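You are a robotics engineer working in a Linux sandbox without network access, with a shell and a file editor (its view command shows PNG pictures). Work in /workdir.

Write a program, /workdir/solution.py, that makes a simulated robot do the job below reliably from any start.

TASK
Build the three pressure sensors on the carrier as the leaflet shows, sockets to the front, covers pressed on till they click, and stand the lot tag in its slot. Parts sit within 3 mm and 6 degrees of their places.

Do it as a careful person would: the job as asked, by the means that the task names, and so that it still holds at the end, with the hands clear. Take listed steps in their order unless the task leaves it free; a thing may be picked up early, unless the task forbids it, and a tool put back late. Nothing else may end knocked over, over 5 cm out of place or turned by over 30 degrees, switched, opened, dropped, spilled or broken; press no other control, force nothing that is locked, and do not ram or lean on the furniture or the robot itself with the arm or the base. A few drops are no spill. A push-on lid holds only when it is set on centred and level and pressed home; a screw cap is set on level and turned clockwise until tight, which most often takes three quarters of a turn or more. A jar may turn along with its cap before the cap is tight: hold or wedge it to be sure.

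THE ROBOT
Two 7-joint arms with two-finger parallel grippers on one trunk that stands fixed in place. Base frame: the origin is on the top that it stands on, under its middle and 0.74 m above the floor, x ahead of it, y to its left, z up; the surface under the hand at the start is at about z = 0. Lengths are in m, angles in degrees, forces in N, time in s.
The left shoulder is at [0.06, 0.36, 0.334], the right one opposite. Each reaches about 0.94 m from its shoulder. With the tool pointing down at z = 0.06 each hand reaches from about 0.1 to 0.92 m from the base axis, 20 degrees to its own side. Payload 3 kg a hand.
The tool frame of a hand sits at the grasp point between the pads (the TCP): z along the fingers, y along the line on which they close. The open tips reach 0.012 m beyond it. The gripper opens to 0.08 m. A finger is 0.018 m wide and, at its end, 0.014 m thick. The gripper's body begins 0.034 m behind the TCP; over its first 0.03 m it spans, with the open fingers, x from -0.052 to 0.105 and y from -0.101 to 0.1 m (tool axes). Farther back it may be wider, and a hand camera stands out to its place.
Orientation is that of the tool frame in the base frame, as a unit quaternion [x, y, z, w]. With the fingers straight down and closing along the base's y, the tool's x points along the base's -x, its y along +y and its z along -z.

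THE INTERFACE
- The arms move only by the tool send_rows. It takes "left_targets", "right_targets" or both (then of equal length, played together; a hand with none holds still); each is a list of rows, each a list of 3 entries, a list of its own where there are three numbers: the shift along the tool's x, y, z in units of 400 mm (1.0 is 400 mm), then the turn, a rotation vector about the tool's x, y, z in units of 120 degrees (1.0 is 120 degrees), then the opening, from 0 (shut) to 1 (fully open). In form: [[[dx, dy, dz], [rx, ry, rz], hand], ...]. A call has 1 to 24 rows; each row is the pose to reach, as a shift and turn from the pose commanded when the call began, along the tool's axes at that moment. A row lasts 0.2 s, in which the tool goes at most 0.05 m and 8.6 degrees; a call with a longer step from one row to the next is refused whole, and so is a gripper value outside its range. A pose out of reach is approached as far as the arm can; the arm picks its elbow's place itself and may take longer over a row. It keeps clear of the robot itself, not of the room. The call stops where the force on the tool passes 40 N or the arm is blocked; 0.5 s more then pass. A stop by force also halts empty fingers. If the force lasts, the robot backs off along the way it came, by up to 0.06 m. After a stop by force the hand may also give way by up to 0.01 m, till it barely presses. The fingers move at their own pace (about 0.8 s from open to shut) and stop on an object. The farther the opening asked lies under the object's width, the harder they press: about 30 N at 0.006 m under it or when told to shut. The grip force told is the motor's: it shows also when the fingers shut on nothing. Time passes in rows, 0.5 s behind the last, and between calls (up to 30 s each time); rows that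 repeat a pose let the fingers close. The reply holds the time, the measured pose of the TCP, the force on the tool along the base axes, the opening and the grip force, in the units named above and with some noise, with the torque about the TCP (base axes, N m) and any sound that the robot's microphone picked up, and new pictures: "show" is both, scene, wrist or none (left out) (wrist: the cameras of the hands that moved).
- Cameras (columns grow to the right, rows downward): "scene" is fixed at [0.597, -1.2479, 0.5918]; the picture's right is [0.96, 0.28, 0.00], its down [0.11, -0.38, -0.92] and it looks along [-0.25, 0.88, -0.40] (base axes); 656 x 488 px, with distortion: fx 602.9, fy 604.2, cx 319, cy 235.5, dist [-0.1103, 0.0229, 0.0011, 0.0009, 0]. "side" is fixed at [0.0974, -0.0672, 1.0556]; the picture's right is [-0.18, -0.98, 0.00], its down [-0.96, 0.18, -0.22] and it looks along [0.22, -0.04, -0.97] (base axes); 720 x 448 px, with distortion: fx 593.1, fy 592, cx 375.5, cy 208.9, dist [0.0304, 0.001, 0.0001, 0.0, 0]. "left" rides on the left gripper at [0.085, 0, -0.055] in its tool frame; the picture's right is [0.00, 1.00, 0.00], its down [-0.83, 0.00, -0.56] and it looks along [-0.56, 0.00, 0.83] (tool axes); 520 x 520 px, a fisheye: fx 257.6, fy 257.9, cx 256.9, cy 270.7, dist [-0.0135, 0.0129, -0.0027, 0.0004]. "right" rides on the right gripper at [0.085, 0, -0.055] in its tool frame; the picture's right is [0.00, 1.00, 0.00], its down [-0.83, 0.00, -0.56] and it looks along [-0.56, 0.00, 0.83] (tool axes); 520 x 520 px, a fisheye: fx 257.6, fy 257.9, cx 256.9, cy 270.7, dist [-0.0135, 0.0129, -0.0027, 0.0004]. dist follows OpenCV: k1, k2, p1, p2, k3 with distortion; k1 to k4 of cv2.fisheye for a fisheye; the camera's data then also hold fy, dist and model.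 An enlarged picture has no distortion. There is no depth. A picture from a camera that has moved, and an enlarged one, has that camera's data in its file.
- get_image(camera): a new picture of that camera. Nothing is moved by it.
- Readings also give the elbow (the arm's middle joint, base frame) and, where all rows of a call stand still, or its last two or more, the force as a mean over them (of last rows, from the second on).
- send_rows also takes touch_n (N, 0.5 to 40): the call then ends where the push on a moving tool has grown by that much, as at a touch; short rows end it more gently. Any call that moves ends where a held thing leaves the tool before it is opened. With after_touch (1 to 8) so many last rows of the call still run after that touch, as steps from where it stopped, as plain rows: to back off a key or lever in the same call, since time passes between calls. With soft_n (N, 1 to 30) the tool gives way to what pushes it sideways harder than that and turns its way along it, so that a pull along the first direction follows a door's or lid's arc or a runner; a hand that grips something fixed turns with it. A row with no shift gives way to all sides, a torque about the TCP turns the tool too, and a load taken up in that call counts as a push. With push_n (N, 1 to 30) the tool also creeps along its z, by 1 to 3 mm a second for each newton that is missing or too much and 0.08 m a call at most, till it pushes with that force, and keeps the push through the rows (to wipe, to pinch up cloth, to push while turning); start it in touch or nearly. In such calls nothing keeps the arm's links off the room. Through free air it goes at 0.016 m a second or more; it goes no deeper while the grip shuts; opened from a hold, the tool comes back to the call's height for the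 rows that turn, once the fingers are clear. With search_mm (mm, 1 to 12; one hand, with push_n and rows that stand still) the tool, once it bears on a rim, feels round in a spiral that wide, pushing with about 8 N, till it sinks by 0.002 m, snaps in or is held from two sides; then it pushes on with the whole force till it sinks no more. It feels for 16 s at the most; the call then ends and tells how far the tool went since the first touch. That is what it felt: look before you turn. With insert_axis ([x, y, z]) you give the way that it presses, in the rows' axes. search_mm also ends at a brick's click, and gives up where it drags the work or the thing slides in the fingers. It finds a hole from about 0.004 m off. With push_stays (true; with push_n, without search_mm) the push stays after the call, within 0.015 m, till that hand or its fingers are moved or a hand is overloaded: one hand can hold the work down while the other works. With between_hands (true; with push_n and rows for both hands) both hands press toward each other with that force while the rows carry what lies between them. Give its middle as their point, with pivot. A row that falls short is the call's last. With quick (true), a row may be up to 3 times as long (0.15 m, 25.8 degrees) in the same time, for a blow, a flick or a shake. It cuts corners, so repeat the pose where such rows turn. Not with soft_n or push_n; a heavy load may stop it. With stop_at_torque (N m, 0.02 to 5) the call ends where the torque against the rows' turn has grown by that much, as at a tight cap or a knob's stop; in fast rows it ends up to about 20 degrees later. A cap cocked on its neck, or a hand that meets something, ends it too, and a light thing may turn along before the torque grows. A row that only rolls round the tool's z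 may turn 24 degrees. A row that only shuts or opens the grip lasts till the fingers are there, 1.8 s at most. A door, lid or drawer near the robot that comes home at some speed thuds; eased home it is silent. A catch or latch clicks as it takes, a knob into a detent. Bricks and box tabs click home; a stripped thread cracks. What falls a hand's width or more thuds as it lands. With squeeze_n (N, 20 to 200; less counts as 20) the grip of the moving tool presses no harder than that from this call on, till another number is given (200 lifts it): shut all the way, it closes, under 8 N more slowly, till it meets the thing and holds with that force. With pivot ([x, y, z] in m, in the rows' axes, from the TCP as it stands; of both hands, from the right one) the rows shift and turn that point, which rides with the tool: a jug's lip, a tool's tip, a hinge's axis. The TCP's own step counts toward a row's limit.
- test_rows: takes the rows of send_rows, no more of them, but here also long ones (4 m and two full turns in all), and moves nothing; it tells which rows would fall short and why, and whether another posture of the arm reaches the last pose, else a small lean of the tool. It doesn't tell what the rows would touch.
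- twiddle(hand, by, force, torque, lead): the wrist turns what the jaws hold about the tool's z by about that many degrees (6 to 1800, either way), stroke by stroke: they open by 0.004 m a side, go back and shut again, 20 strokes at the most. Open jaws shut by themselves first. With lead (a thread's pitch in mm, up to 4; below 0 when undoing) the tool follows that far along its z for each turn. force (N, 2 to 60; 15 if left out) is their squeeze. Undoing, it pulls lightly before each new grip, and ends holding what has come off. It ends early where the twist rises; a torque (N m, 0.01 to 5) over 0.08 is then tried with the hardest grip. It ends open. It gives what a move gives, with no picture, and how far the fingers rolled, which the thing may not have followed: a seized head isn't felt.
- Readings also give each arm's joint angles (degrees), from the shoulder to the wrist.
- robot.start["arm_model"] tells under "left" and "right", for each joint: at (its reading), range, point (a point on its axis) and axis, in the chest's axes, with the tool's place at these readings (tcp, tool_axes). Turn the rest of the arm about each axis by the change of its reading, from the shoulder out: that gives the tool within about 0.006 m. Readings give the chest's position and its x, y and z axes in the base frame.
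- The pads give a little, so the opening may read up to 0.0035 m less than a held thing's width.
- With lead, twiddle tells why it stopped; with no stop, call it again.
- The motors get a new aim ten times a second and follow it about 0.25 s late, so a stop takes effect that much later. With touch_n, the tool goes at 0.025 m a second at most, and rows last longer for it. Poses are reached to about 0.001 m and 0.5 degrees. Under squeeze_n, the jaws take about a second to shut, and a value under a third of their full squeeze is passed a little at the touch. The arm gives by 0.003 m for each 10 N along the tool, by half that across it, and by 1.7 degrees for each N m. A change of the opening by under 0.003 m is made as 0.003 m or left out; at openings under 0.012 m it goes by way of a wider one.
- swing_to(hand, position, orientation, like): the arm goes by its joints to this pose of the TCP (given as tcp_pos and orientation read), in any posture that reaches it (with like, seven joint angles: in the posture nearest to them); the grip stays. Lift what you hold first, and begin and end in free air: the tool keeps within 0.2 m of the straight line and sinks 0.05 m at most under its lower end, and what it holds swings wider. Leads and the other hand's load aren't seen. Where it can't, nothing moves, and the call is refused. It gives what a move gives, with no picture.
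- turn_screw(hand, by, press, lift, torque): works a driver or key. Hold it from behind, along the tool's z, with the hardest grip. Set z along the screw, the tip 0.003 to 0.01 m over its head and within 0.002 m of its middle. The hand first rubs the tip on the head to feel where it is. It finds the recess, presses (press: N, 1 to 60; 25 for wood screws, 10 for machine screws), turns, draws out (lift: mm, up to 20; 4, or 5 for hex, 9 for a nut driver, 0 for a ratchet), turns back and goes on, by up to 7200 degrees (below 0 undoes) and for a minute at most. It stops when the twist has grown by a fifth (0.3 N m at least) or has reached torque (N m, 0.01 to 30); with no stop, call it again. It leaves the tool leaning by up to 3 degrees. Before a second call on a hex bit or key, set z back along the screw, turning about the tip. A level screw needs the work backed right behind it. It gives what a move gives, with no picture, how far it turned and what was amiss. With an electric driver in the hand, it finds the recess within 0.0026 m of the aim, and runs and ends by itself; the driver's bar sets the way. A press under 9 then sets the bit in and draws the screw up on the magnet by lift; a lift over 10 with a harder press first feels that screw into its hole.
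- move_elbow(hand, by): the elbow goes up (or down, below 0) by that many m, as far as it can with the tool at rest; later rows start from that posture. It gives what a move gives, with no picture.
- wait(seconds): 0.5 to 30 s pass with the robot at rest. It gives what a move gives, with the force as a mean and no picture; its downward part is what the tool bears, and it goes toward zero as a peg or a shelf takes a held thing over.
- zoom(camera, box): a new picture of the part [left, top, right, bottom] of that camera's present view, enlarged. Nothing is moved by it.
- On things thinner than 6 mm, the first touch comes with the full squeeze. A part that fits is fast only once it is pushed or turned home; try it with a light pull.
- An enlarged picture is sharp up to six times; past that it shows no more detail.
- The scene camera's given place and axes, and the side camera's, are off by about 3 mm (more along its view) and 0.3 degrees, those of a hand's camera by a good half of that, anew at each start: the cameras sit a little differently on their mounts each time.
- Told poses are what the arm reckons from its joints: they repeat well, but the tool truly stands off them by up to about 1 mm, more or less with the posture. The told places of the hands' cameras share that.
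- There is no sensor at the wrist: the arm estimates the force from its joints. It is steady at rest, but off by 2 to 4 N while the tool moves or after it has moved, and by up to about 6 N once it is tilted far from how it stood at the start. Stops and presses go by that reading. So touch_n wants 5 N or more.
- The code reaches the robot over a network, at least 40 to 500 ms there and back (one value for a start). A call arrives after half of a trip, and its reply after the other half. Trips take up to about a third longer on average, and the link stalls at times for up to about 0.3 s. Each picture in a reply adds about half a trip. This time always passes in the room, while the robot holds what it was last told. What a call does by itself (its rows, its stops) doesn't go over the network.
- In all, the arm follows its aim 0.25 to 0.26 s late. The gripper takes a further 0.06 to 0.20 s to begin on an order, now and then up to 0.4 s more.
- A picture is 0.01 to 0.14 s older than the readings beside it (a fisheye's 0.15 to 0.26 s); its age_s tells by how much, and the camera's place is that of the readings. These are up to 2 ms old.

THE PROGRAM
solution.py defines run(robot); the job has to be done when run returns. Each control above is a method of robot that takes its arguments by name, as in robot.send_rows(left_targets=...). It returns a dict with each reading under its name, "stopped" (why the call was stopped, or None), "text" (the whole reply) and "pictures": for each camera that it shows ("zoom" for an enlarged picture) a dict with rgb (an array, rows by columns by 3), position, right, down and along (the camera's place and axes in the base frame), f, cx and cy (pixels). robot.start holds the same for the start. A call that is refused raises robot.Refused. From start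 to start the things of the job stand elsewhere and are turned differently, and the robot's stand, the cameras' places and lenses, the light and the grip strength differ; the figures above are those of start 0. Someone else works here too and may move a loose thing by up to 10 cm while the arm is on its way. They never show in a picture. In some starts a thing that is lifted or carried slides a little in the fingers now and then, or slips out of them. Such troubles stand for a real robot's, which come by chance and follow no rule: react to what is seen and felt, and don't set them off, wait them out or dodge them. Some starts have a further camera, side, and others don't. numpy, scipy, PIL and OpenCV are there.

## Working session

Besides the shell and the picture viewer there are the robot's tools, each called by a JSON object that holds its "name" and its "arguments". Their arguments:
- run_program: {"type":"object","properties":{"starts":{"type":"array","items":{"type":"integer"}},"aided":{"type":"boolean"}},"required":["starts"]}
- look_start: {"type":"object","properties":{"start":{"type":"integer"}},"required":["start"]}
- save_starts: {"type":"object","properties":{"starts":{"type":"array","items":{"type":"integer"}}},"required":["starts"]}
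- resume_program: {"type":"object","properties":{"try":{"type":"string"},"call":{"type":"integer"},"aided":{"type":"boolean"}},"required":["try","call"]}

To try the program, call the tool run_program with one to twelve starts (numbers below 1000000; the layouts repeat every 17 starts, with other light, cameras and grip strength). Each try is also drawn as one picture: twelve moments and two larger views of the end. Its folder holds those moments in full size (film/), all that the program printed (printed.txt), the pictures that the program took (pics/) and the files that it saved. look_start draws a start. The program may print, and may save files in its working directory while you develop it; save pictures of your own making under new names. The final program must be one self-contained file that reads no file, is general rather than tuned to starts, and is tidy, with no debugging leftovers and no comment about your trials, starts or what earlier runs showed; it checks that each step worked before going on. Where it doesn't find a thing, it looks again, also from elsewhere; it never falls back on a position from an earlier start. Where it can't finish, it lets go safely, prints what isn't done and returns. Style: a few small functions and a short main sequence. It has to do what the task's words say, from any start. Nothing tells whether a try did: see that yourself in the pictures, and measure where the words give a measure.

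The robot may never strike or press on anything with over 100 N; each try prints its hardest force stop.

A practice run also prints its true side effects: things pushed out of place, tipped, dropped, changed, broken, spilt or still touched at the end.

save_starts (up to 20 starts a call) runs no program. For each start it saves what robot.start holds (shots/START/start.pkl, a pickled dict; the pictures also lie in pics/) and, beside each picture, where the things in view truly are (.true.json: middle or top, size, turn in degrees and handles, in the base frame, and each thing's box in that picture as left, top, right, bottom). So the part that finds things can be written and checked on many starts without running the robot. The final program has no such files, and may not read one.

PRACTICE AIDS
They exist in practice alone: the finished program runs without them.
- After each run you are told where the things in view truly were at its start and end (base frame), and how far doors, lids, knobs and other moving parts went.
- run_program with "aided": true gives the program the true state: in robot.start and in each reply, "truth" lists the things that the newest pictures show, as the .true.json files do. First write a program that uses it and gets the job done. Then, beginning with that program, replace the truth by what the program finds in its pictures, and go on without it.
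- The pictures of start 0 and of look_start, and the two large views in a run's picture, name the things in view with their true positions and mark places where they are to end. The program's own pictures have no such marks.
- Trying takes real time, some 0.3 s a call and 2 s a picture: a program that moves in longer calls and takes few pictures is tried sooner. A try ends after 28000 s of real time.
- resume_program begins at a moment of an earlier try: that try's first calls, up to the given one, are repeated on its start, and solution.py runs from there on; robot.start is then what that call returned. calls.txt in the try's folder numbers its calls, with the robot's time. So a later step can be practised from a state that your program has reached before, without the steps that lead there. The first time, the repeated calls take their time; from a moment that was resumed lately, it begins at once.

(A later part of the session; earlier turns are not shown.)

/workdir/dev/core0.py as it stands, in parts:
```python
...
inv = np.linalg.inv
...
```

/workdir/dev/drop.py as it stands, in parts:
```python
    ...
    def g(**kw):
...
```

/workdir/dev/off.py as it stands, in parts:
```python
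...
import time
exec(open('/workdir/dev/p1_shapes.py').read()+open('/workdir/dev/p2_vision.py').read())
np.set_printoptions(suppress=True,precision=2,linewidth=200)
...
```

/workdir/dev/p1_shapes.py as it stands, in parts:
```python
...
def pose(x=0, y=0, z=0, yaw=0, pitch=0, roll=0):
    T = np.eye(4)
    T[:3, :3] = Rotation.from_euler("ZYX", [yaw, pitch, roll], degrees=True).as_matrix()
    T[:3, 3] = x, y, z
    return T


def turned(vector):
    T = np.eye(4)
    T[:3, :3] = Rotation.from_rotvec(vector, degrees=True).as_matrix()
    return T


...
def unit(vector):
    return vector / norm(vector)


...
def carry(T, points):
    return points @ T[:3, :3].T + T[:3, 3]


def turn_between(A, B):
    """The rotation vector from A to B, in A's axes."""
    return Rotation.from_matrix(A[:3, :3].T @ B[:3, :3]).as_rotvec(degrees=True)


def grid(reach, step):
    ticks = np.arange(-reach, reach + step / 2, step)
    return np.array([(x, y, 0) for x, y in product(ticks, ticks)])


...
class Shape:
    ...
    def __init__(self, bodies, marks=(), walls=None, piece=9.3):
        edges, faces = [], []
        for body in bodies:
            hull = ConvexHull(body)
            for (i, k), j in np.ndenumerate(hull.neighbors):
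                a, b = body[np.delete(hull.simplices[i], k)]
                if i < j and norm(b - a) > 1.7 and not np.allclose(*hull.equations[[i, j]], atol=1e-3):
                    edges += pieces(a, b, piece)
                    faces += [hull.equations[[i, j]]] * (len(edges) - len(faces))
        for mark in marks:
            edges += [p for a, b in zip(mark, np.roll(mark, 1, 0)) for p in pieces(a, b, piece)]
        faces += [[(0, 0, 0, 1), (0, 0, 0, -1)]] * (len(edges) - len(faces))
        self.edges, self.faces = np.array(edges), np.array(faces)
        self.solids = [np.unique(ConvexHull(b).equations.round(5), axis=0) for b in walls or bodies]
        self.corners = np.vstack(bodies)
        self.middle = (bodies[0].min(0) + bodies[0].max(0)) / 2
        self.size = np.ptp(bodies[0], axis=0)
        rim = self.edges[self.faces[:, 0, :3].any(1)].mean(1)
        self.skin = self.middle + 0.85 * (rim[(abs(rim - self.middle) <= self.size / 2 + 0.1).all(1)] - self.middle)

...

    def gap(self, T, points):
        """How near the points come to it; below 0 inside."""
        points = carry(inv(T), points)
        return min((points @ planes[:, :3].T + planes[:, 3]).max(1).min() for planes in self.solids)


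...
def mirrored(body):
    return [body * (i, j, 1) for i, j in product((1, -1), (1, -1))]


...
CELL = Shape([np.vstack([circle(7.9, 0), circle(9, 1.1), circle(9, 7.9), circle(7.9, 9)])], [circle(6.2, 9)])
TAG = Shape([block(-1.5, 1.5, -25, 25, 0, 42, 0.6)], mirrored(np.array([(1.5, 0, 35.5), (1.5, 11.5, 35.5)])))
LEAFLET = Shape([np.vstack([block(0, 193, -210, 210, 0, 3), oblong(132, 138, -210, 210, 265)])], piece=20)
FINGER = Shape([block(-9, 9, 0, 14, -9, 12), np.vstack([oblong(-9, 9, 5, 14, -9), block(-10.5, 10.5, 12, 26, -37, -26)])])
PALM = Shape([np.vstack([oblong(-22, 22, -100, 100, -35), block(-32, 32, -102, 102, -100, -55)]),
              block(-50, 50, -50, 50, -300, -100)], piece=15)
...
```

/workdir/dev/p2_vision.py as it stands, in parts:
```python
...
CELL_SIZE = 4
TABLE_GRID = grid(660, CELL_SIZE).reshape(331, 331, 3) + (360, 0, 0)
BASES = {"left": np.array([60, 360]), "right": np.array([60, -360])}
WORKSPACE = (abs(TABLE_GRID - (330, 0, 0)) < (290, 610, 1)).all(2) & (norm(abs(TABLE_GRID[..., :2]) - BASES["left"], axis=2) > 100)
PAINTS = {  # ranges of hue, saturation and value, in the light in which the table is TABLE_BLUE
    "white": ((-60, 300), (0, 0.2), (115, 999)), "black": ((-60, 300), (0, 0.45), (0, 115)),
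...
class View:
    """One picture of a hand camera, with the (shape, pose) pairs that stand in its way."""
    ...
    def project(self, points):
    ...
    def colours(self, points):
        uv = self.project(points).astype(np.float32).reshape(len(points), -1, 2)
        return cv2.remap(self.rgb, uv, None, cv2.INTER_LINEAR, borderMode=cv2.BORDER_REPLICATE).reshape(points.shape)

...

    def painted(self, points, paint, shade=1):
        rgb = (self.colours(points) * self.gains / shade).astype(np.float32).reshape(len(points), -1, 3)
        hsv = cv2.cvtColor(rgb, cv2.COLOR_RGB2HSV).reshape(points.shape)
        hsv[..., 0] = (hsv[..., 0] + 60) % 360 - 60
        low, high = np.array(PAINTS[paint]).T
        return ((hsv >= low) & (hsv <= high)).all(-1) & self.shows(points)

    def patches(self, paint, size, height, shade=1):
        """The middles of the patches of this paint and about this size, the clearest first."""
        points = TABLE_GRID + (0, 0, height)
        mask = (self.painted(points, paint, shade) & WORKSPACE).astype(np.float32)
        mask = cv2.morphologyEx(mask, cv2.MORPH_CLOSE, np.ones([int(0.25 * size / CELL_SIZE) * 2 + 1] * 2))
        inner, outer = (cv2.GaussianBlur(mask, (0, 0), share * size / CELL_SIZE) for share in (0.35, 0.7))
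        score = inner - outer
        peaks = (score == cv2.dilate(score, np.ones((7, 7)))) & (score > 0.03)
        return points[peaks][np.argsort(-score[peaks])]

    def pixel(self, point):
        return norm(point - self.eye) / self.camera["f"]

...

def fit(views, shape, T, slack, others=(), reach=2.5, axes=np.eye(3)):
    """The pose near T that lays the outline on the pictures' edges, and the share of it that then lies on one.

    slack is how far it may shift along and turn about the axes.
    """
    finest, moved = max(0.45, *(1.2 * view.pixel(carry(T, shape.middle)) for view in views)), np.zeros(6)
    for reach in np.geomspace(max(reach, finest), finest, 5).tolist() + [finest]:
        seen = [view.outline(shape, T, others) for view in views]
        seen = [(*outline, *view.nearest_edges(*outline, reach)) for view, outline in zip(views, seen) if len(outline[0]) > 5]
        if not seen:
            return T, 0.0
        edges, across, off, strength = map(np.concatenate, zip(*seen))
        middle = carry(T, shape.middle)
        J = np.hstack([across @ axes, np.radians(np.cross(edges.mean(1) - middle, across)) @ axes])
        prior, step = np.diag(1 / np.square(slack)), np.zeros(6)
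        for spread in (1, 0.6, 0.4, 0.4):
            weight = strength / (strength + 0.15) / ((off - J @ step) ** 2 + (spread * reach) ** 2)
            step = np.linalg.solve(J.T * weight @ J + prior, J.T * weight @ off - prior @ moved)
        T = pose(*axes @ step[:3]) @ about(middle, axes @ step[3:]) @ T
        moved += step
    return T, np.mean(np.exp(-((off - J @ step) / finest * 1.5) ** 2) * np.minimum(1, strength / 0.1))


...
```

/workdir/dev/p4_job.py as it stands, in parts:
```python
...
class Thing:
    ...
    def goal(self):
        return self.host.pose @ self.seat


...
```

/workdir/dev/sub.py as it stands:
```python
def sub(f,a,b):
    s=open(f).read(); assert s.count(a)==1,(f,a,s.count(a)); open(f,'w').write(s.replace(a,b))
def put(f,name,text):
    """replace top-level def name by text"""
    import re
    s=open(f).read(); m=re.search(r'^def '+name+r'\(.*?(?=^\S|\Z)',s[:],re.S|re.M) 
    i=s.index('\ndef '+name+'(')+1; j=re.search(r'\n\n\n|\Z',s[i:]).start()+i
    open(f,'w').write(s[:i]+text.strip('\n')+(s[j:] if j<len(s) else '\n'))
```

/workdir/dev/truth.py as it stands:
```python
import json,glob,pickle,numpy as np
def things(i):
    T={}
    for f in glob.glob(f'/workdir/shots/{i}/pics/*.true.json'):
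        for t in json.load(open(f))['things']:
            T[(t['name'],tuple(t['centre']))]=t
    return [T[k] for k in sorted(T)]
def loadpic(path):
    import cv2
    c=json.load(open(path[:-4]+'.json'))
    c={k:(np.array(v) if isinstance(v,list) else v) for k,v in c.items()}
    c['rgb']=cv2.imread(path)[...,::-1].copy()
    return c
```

View /workdir/v/a.png

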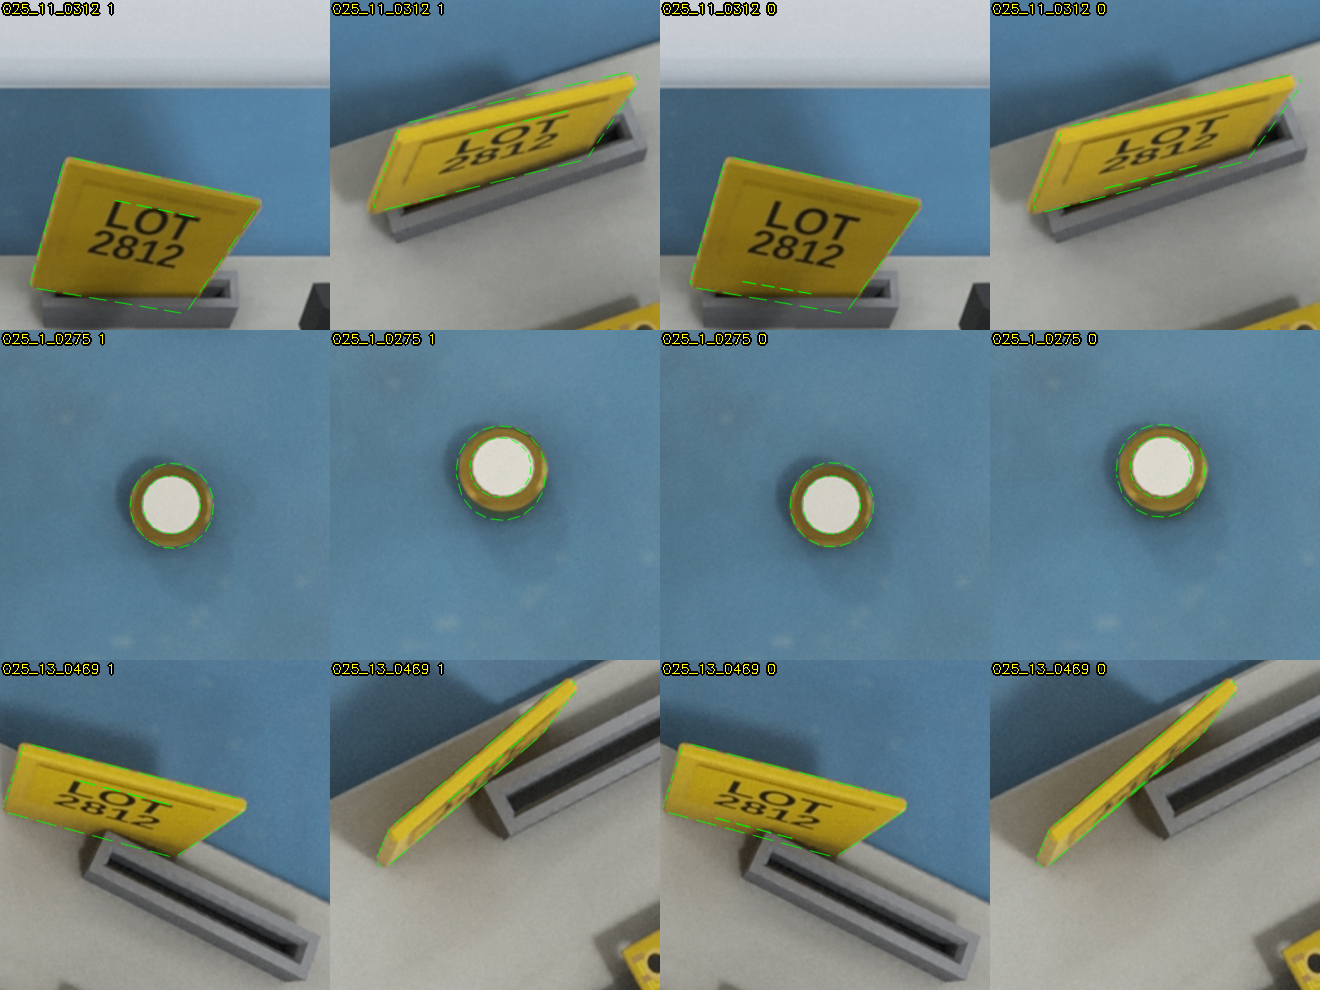

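```bash
cd /workdir/dev; python3 - <<'E'
from truth import *
import numpy as np
for i in range(17):
    T=things(i); g=lambda n:[t for t in T if n in t['name']]
    c=g('carrier')[0]['centre']; l=g('leaflet')
    P=np.array([t['centre'][:2] for t in T if t['name'].split()[-1] in('housing','cover','board','cell','tag')])
    print(i,c[:2],'leaf',l and (round(l[0]['centre'][0]-.0965,3),l[0]['centre'][1],l[0]['yaw']+90),'rel y',(P[:,1]-c[1]).min().round(3),(P[:,1]-c[1]).max().round(3),'x',P[:,0].min(),P[:,0].max(),len(P))
print(sorted({t['name'] for t in T}))
E
python3 -c "
import pickle;s=pickle.load(open('/workdir/shots/0/start.pkl','rb'));print([j['range'] for j in s['arm_model']['left']['joints']] if 'joints' in s['arm_model']['left'] else s['arm_model']['left'])"; grep -h "left the tool" -B3 ../runs/024_start{3,10}/log.txt | cut -c1-150 | head -30
```

```text
{'at': [31.33, 24.95, 5.4, 82.69, -2.39, 72.4, 36.92], 'range': [[-164.0, 164.0], [-99.0, 99.0], [-164.0, 164.0], [6.0, 174.0], [-164.0, 164.0], [-33.0, 179.0], [-209.0, 119.0]], 'point': [[0.06, 0.36, 0.0], [0.06, 0.36, 0.0], [0.1739, 0.2907, 0.2865], [0.2334, 0.2454, 0.2519], [0.548, 0.0131, 0.2148], [0.548, 0.0131, 0.2148], [0.6184, -0.0399, 0.1079]], 'axis': [[0.0, 0.0, -1.0], [0.5199, 0.8542, 0.0], [-0.3603, 0.2193, -0.9067], [0.5905, 0.8061, -0.0397], [-0.7621, 0.5731, 0.3012], [0.6011, 0.7992, 0.0], [-0.001, 0.0008, 1.0]], 'slides': [False, False, False, False, False, False, False], 'tcp': [0.6185, -0.04, 0.0079], 'tool_axes': [[-1.0, 0.0004, -0.001], [0.0004, 1.0, -0.0008], [0.001, -0.0008, -1.0]]}
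137s c75  SEATED black housing [-0.2 -0.2  0.2 -0.5 -0.  -0. ] 0.98 | est-true [ 1.6  0.3 -0.3] yaw 0.0 tilt 0
137s c76  grip blue housing [21.   0.  23.9  0.  15.   0. ] tool [327.9 225.8  23.9   8.2  15.    0. ] 68
142s c79  find blue housing [305.6 224.   -0.    8.4   0.    0. ] 0.81 | est-true [ 1.7 -0.  -0. ] yaw 9.0 tilt 0
151s c83     send_rows STOP stopped in row 2 (left hand): the held thing left the tool; the commanded pose is now the measured one
--
429s c249  grip green board [ 0.   0.  16.5 90.  -0.   0. ] tool [ 484.3 -323.7   16.6   90.2   -0.3    0.3] 34
436s c252  find green board [ 483.6 -323.1    0.     0.6    0.3    0.3] 0.79 | est-true [ 0.7 -0.2 -0.1] yaw 0.0 tilt 0
444s c256  took green board w 13.0 [  0.2   0.  -15.9 -90.    0.1   0.1]
446s c257     send_rows STOP stopped in row 8 (right hand): the held thing left the tool; the commanded pose is now the measured one
--
486s c281  lower True [ 0.7  0.3  0.1 -0.1  0.3  0.1] F [ 0.  -1.2 -1.5] True
489s c284  grip green board [ 0.   0.  16.5 90.  -0.   0. ] tool [ 500.8 -323.7   16.6   89.9   -0.1    0.3] 34
494s c287  find green board [ 497.4 -323.     0.    -0.     0.2    0.1] 0.79 | est-true [ 0.4  0.  -0.1] yaw 0.0 tilt 0
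501s c291     send_rows STOP stopped in row 2 (right hand): the held thing left the tool; the commanded pose is now the measured one
--
560s c330  grip yellow board [ 0.   0.  16.5 90.  -0.   0. ] tool [ 484.7 -340.6   16.1   90.    -0.    -0. ] 34
567s c333  find yellow board [ 483.1 -339.8   -0.    -0.    -0.1   -0. ] 0.64 | est-true [ 0.1  0.2 -0.2] yaw 0.0 tilt 0
575s c337  took yellow board w 13.0 [ -0.    0.  -16.5 -89.9  -0.1   0.1]
577s c338     send_rows STOP stopped in row 8 (right hand): the held thing left the tool; the commanded pose is now the measured one
--
171s c116  grip cell of the white housing [ 0.   0.  16.2 90.  -0.   0. ] tool [ 389.  -403.7   16.2   90.2    0.     0. ] 38
177s c119  find cell of the white housing [ 390.1 -405.2   -0.     0.2    0.     0. ] 0.77 | est-true [ 0.1 -1.2  0.5] yaw -18.0 tilt 0
183s c123  took cell of the white housing w 16.3 [  0.6   0.  -16.8 -90.2   0.2   0.3]
186s c124     send_rows STOP stopped in row 14 (right hand): the held thing left the tool; the commanded pose is now the measured oneTraceback (most recent call last):
  File "<stdin>", line 5, in <module>
IndexError: list index out of range
```

```bash
cd /workdir/dev; python3 - <<'E'
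from truth import *
import numpy as np
for i in range(17):
    T=things(i); g=lambda n:[t for t in T if n in t['name']]
    if not g('carrier'): print(i,'no carrier',len(T)); continue
    c=g('carrier')[0]['centre']; l=g('leaflet')
    P=np.array([t['centre'][:2] for t in T if t['name'].split()[-1] in('housing','cover','board','cell','tag')])
    print(i,c[:2],'leaf',l and (round(l[0]['centre'][0]-.0965,3),l[0]['centre'][1],l[0]['yaw']+90),'rel y',(P[:,1]-c[1]).min().round(3),(P[:,1]-c[1]).max().round(3),'x',P[:,0].min(),P[:,0].max(),len(P))
print(sorted({t['name'] for t in T}))
E
grep -h "^0s\|carrier\|leaflet" ../runs/02[145]_*/log.txt | cut -c1-100 | head -50
```

```text
0 no carrier 15
1 no carrier 15
2 no carrier 15
3 no carrier 15
4 no carrier 15
5 no carrier 15
6 no carrier 15
7 no carrier 15
8 no carrier 15
9 no carrier 15
10 no carrier 15
11 no carrier 15
12 no carrier 15
13 no carrier 15
14 no carrier 15
15 no carrier 15
16 no carrier 15
['black sensor cover', 'black sensor housing', 'blue sensor cover', 'blue sensor housing', 'green sensor board', 'leaflet', 'lot tag', 'pressure cell', 'red sensor board', 'sensor parts holder', 'white sensor cover', 'white sensor housing', 'yellow sensor board']
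15s c11 carrier [286.6  -6.2  -3.    0.1  -0.    0. ] 0.75
15s c11 leaflet [494.7  23.1  -0.4   2.2   0.    0. ]
17s c11 carrier [287.8  -6.5  -1.   -0.    0.    0.1] 0.73
17s c11 leaflet [466.6   0.1   0.3   0.3   0.   -0. ]
16s c11 carrier [283.6  -8.3   3.9   0.1   0.    0. ] 0.73
16s c11 leaflet [538.  -33.   -0.1  -2.9   0.    0. ]
15s c11 carrier [288.5  -5.9  -1.7   0.1   0.    0.1] 0.69
15s c11 leaflet [ 483.4 -114.9   -0.2   -2.8    0.     0. ]
16s c15 carrier [280.9  93.1  -1.5  -0.1   0.    0.1] 0.73
16s c15 leaflet [518.5 120.3  -0.5   1.2   0.    0. ]
18s c15 carrier [286.4  -6.3  -3.3   0.1  -0.    0. ] 0.72
18s c15 leaflet [494.5  23.   -0.5   2.2   0.    0. ]
20s c15 carrier [288.3  -6.6  -1.    0.    0.    0.1] 0.73
20s c15 leaflet [466.9   0.3   0.3   0.2   0.   -0. ]
17s c15 carrier [ 286.5 -104.2   -2.4    0.     0.     0. ] 0.78
17s c15 leaflet [554.1 -91.1   0.5   0.6   0.    0. ]
15s c15 carrier [284.1  94.7  -0.5  -0.    0.    0.1] 0.73
15s c15 leaflet [488.6 207.2  -0.   -4.5   0.    0. ]
16s c15 carrier [285.2  -4.1  -0.1  -0.2   0.    0.1] 0.73
16s c15 leaflet [513.2 101.    0.1  -6.1   0.   -0. ]
16s c15 carrier [ 283.6 -107.2   -0.7    0.    -0.    -0. ] 0.8
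16s c15 leaflet [ 545.9 -170.7    0.1    1.     0.     0. ]
18s c15 carrier [282.   44.2   1.    0.    0.    0. ] 0.78
18s c15 leaflet [476.1 161.9   0.   -4.    0.    0. ]
16s c15 carrier [ 283.1 -105.5   -0.8    0.1    0.     0. ] 0.79
16s c15 leaflet [ 525.3 -241.6   -0.4    4.1   -0.    -0. ]
17s c15 carrier [284.5  93.2   0.2   0.    0.    0.1] 0.75
17s c15 leaflet [521.7  21.9  -0.    6.3   0.   -0. ]
20s c15 carrier [283.2  42.3  -1.2  -0.1   0.    0.1] 0.75
20s c15 leaflet [493.2 -55.8   0.4   1.4   0.    0. ]
20s c15 carrier [286.   96.4   1.1  -0.    0.    0.1] 0.71
20s c15 leaflet [532.7 121.9  -0.   -5.3   0.   -0. ]
16s c15 carrier [282.   92.8   0.5  -0.    0.    0.1] 0.7
16s c15 leaflet [500.5 158.8  -0.   -0.6  -0.    0. ]
19s c15 carrier [ 282.7 -106.1   -1.     0.     0.    -0. ] 0.72
19s c15 leaflet [510.9 -24.3  -0.1   8.6  -0.   -0. ]
18s c15 carrier [284.4  -4.6  -0.1  -0.1   0.    0. ] 0.75
18s c15 leaflet [541.4  15.6   0.3  -1.7   0.   -0. ]
```

```bash
cd /workdir/dev; python3 - <<'E'
from sub import *
f='p1_shapes.py'
sub(f,', mirrored(np.array([(1.5, 0, 35.5), (1.5, 11.5, 35.5)])))',')')
sub(f,'''        self.corners = np.vstack(bodies)
''','''        self.corners = np.vstack(bodies)
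        self.boxes = [((b.min(0) + b.max(0)) / 2, np.ptp(b, axis=0)) for b in bodies + (walls or [])]
''')
sub(f,'''        self.middle = (bodies[0].min(0) + bodies[0].max(0)) / 2
        self.size = np.ptp(bodies[0], axis=0)
''','''        self.middle, self.size = self.boxes[0]
''')
sub(f,'''    def gap(self, T, points):''','''    def lowest(self, T):
        return carry(T, self.corners)[:, 2].min()

    def gap(self, T, points):''')
put(f,'gap','''
def meet(a, A, b, B, margin):
    """Whether two shapes come nearer than the margin."""
    p, q = carry(A, a.corners), carry(B, b.corners)
    return (np.maximum(p.min(0) - q.max(0), q.min(0) - p.max(0)).max() < margin
            and min(a.gap(A, carry(B, b.edges.reshape(-1, 3))), b.gap(B, carry(A, a.edges.reshape(-1, 3)))) < margin)
''')
f='p2_vision.py'
sub(f,'''BASES = {"left": np.array([60, 360]), "right": np.array([60, -360])}
WORKSPACE = (abs(TABLE_GRID - (330, 0, 0)) < (290, 610, 1)).all(2) & (norm(abs(TABLE_GRID[..., :2]) - BASES["left"], axis=2) > 100)
''','')
sub(f,'''    def patches(self, paint, size, height, shade=1):
        """The middles of the patches of this paint and about this size, the clearest first."""
        points = TABLE_GRID + (0, 0, height)
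        mask = (self.painted(points, paint, shade) & WORKSPACE).astype(np.float32)
        mask = cv2.morphologyEx(mask, cv2.MORPH_CLOSE, np.ones([int(0.25 * size / CELL_SIZE) * 2 + 1] * 2))
        inner, outer = (cv2.GaussianBlur(mask, (0, 0), share * size / CELL_SIZE) for share in (0.35, 0.7))
        score = inner - outer
        peaks = (score == cv2.dilate(score, np.ones((7, 7)))) & (score > 0.03)
        return points[peaks][np.argsort(-score[peaks])]

''','')
sub(f,'''def fit(views''','''def patches(mask, size):
    """The middles of the patches of about this size in a mask of the table, the clearest first."""
    mask = cv2.morphologyEx(np.float32(mask), cv2.MORPH_CLOSE, np.ones([int(0.25 * size / CELL_SIZE) * 2 + 1] * 2))
    inner, outer = (cv2.GaussianBlur(mask, (0, 0), share * size / CELL_SIZE) for share in (0.35, 0.7))
    score = inner - outer
    peaks = (score == cv2.dilate(score, np.ones((7, 7)))) & (score > 0.03)
    return TABLE_GRID[peaks][np.argsort(-score[peaks])]


def fit(views''')
sub(f,'''    def painted(self''','''    def match_light(self, other, points):
        self.gains = other.gains * other.colours(points).mean(0) / self.colours(points).mean(0)

    def painted(self''')
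E
cat > p3_hand.py <<'E'


# ---------------------------------------------------------------- hands

DOWN = pose(pitch=180)
BASES = {"left": np.array([60, 360]), "right": np.array([60, -360])}
LANE = 395  # with its wrist at this x, a hand can turn and travel sideways, clear of its own arm and of the leaflet
ROOMY, CRAMPED = 330, 268  # how far from its foot an arm likes to have its wrist, and how far it must
HIGH = 330  # above everything on the table


class Trouble(Exception):
    """A step that did not work."""


def between(A, B, step):
    """Poses on the straight way from A to B, a row apart."""
    shift, turn = B[:3, 3] - A[:3, 3], turn_between(A, B)
    count = 1 + int(max(norm(shift) / step, norm(turn) / 7))
    return [pose(*shift * share) @ A @ turned(turn * share) for share in np.arange(1, count + 1) / count]


def raised(T, by):
    return pose(z=by) @ T


def wrist(T):
    return carry(T, np.array([0, 0, -210]))[:2]


def route(A, B):
    """The corners of the way from A to B."""
    if is_near(A, B, 40, 25):
        return [B]
    return [pose(LANE - wrist(T)[0]) @ T for T in (A, B)] + [B]


def hand_shapes(T, width):
    return [(PALM, T), (FINGER, T @ pose(y=width / 2)), (FINGER, T @ pose(y=-width / 2, yaw=180))]


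class Hand:
    def __init__(self, robot, side):
        self.robot, self.side, self.outward = robot, side, np.sign(BASES[side][1])
        self.part = self.load = self.span = None  # what it holds, its pose in the tool's frame, its width there
        self.clicked = self.parked = False
        self.read(robot.start)
        self.opening, self.camera_error = min(80, self.width), np.zeros(3)
        self.first_picture, self.first_pose = robot.start["pictures"][side], self.pose

    def read(self, reply):
        self.pose = pose(*1000 * np.array(reply[self.side + "_tcp_pos"]))
        self.pose[:3, :3] = Rotation.from_quat(reply[self.side + "_orientation"]).as_matrix()
        self.width = 1000 * reply[self.side + "_gripper_width"]
        self.force = np.array(reply[self.side + "_wrist_force"])
        self.twisted = abs(reply[self.side + "_joint angles"][2]) > 30
        self.stopped, self.parked = reply["stopped"], False
        self.clicked |= "snap" in reply["text"]
        if self.part:
            self.part.pose = self.pose @ self.load
            if "left the tool" in reply["text"] or not max(0.4, self.span - 4.5) < self.width < self.span + 3:
                self.part = None
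                raise Trouble("it is not between the fingers")

    def rows(self, poses):
        return {self.side + "_targets": [[(carry(inv(self.pose), T[:3, 3]) / 400).tolist(),
                                          (turn_between(self.pose, T) / 120).tolist(), self.opening / 80] for T in poses]}

    def reaches(self, poses, spare):
        """Whether it can go from pose to pose, with this much to spare towards the arm's foot."""
        inward = [spare * unit(BASES[self.side] - T[:2, 3]) for T in poses]
        rows = self.rows([pose(*shift) @ T for shift, T in zip(inward, poses)])
        try:
            return "every row is in reach" in self.robot.test_rows(**rows)["text"]
        except self.robot.Refused:
            return False

    def room(self, T):
        return norm(wrist(T) - BASES[self.side])

    def move(self, *goals, step=35, **options):
        """Goes straight from pose to pose, and tells whether it got there."""
        path = [T for A, B in zip((self.pose, *goals), goals) for T in between(A, B, step)]
        for first in range(0, len(path), 24):
            poses = path[first:first + 24]
            self.read(self.robot.send_rows(**self.rows(poses), **options))
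            if self.stopped or not is_near(self.pose, poses[-1], 8, 1.5):
                return False
        return True

    def travel(self, goal):
        if not self.move(*route(self.pose, goal)):
            raise Trouble(self.stopped or f"the {self.side} hand fell short")

    def feel_to(self, *goals, step=5):
        return self.move(*goals, step=step, touch_n=8)

    def feel_round(self):
        """Feels in a spiral for the hole that what it holds has just missed."""
        self.read(self.robot.send_rows(**self.rows([self.pose] * 3), push_n=10, search_mm=4,
                                       insert_axis=(-self.pose[2, :3]).tolist()))

    def rise_to(self, height):
        if self.pose[2, 3] < height:
            self.move(raised(self.pose, height - self.pose[2, 3]))

    def swing(self, goal):
        """Goes to the goal from high above, where the arm takes a posture with its elbow up."""
        top, (x, y) = raised(goal, HIGH - goal[2, 3]), wrist(goal) - BASES[self.side]
        heading = -self.outward * np.degrees(np.arctan2(y, x))
        start = pose(max(0, LANE - wrist(self.pose)[0]), 0, max(0, HIGH - self.pose[2, 3])) @ self.pose
        if self.move(start) or self.pose[2, 3] > HIGH - 15:
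            self.read(self.robot.swing_to(hand=self.side, position=(top[:3, 3] / 1000).tolist(),
                                          orientation=Rotation.from_matrix(top[:3, :3]).as_quat().tolist(),
                                          like=[heading, -30, 0, 150, 0, 70, heading]))
        if not is_near(self.pose, top, 20, 5):
            self.travel(top)
        self.move(goal)

    def set_fingers(self, opening):
        self.opening = min(80, opening)
        self.read(self.robot.send_rows(**self.rows([self.pose])))

    def look(self, at=None, radius=65):
        """The camera's view; with a point given, an enlarged one of what lies round it."""
        self.read(self.robot.wait(seconds=0.5))
        if at is None:
            picture = self.robot.get_image(camera=self.side)["pictures"][self.side]
        else:
            lens, at = View(self.first_picture, 0, []), carry(self.first_pose @ inv(self.pose), at)
            half = min(200, radius / lens.pixel(at))
            middle = lens.project(at).clip(half, len(lens.rgb) - half)
            box = np.hstack([middle - half, middle + half]).astype(int).tolist()
            picture = self.robot.zoom(camera=self.side, box=box)["pictures"]["zoom"]
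        return View(picture, self.pose[:3, :3] @ self.camera_error, hand_shapes(self.pose, self.width))
E
python3 - <<'E'
import sys; sys.path.insert(0,'/workdir/dev')
from sub import *
sub('/workdir/dev/p1_shapes.py','''def grid(''','''def is_near(A, B, distance, angle):
    return norm(A[:3, 3] - B[:3, 3]) < distance and norm(turn_between(A, B)) < angle


def grid(''')
E
```

```text
(no output)
```

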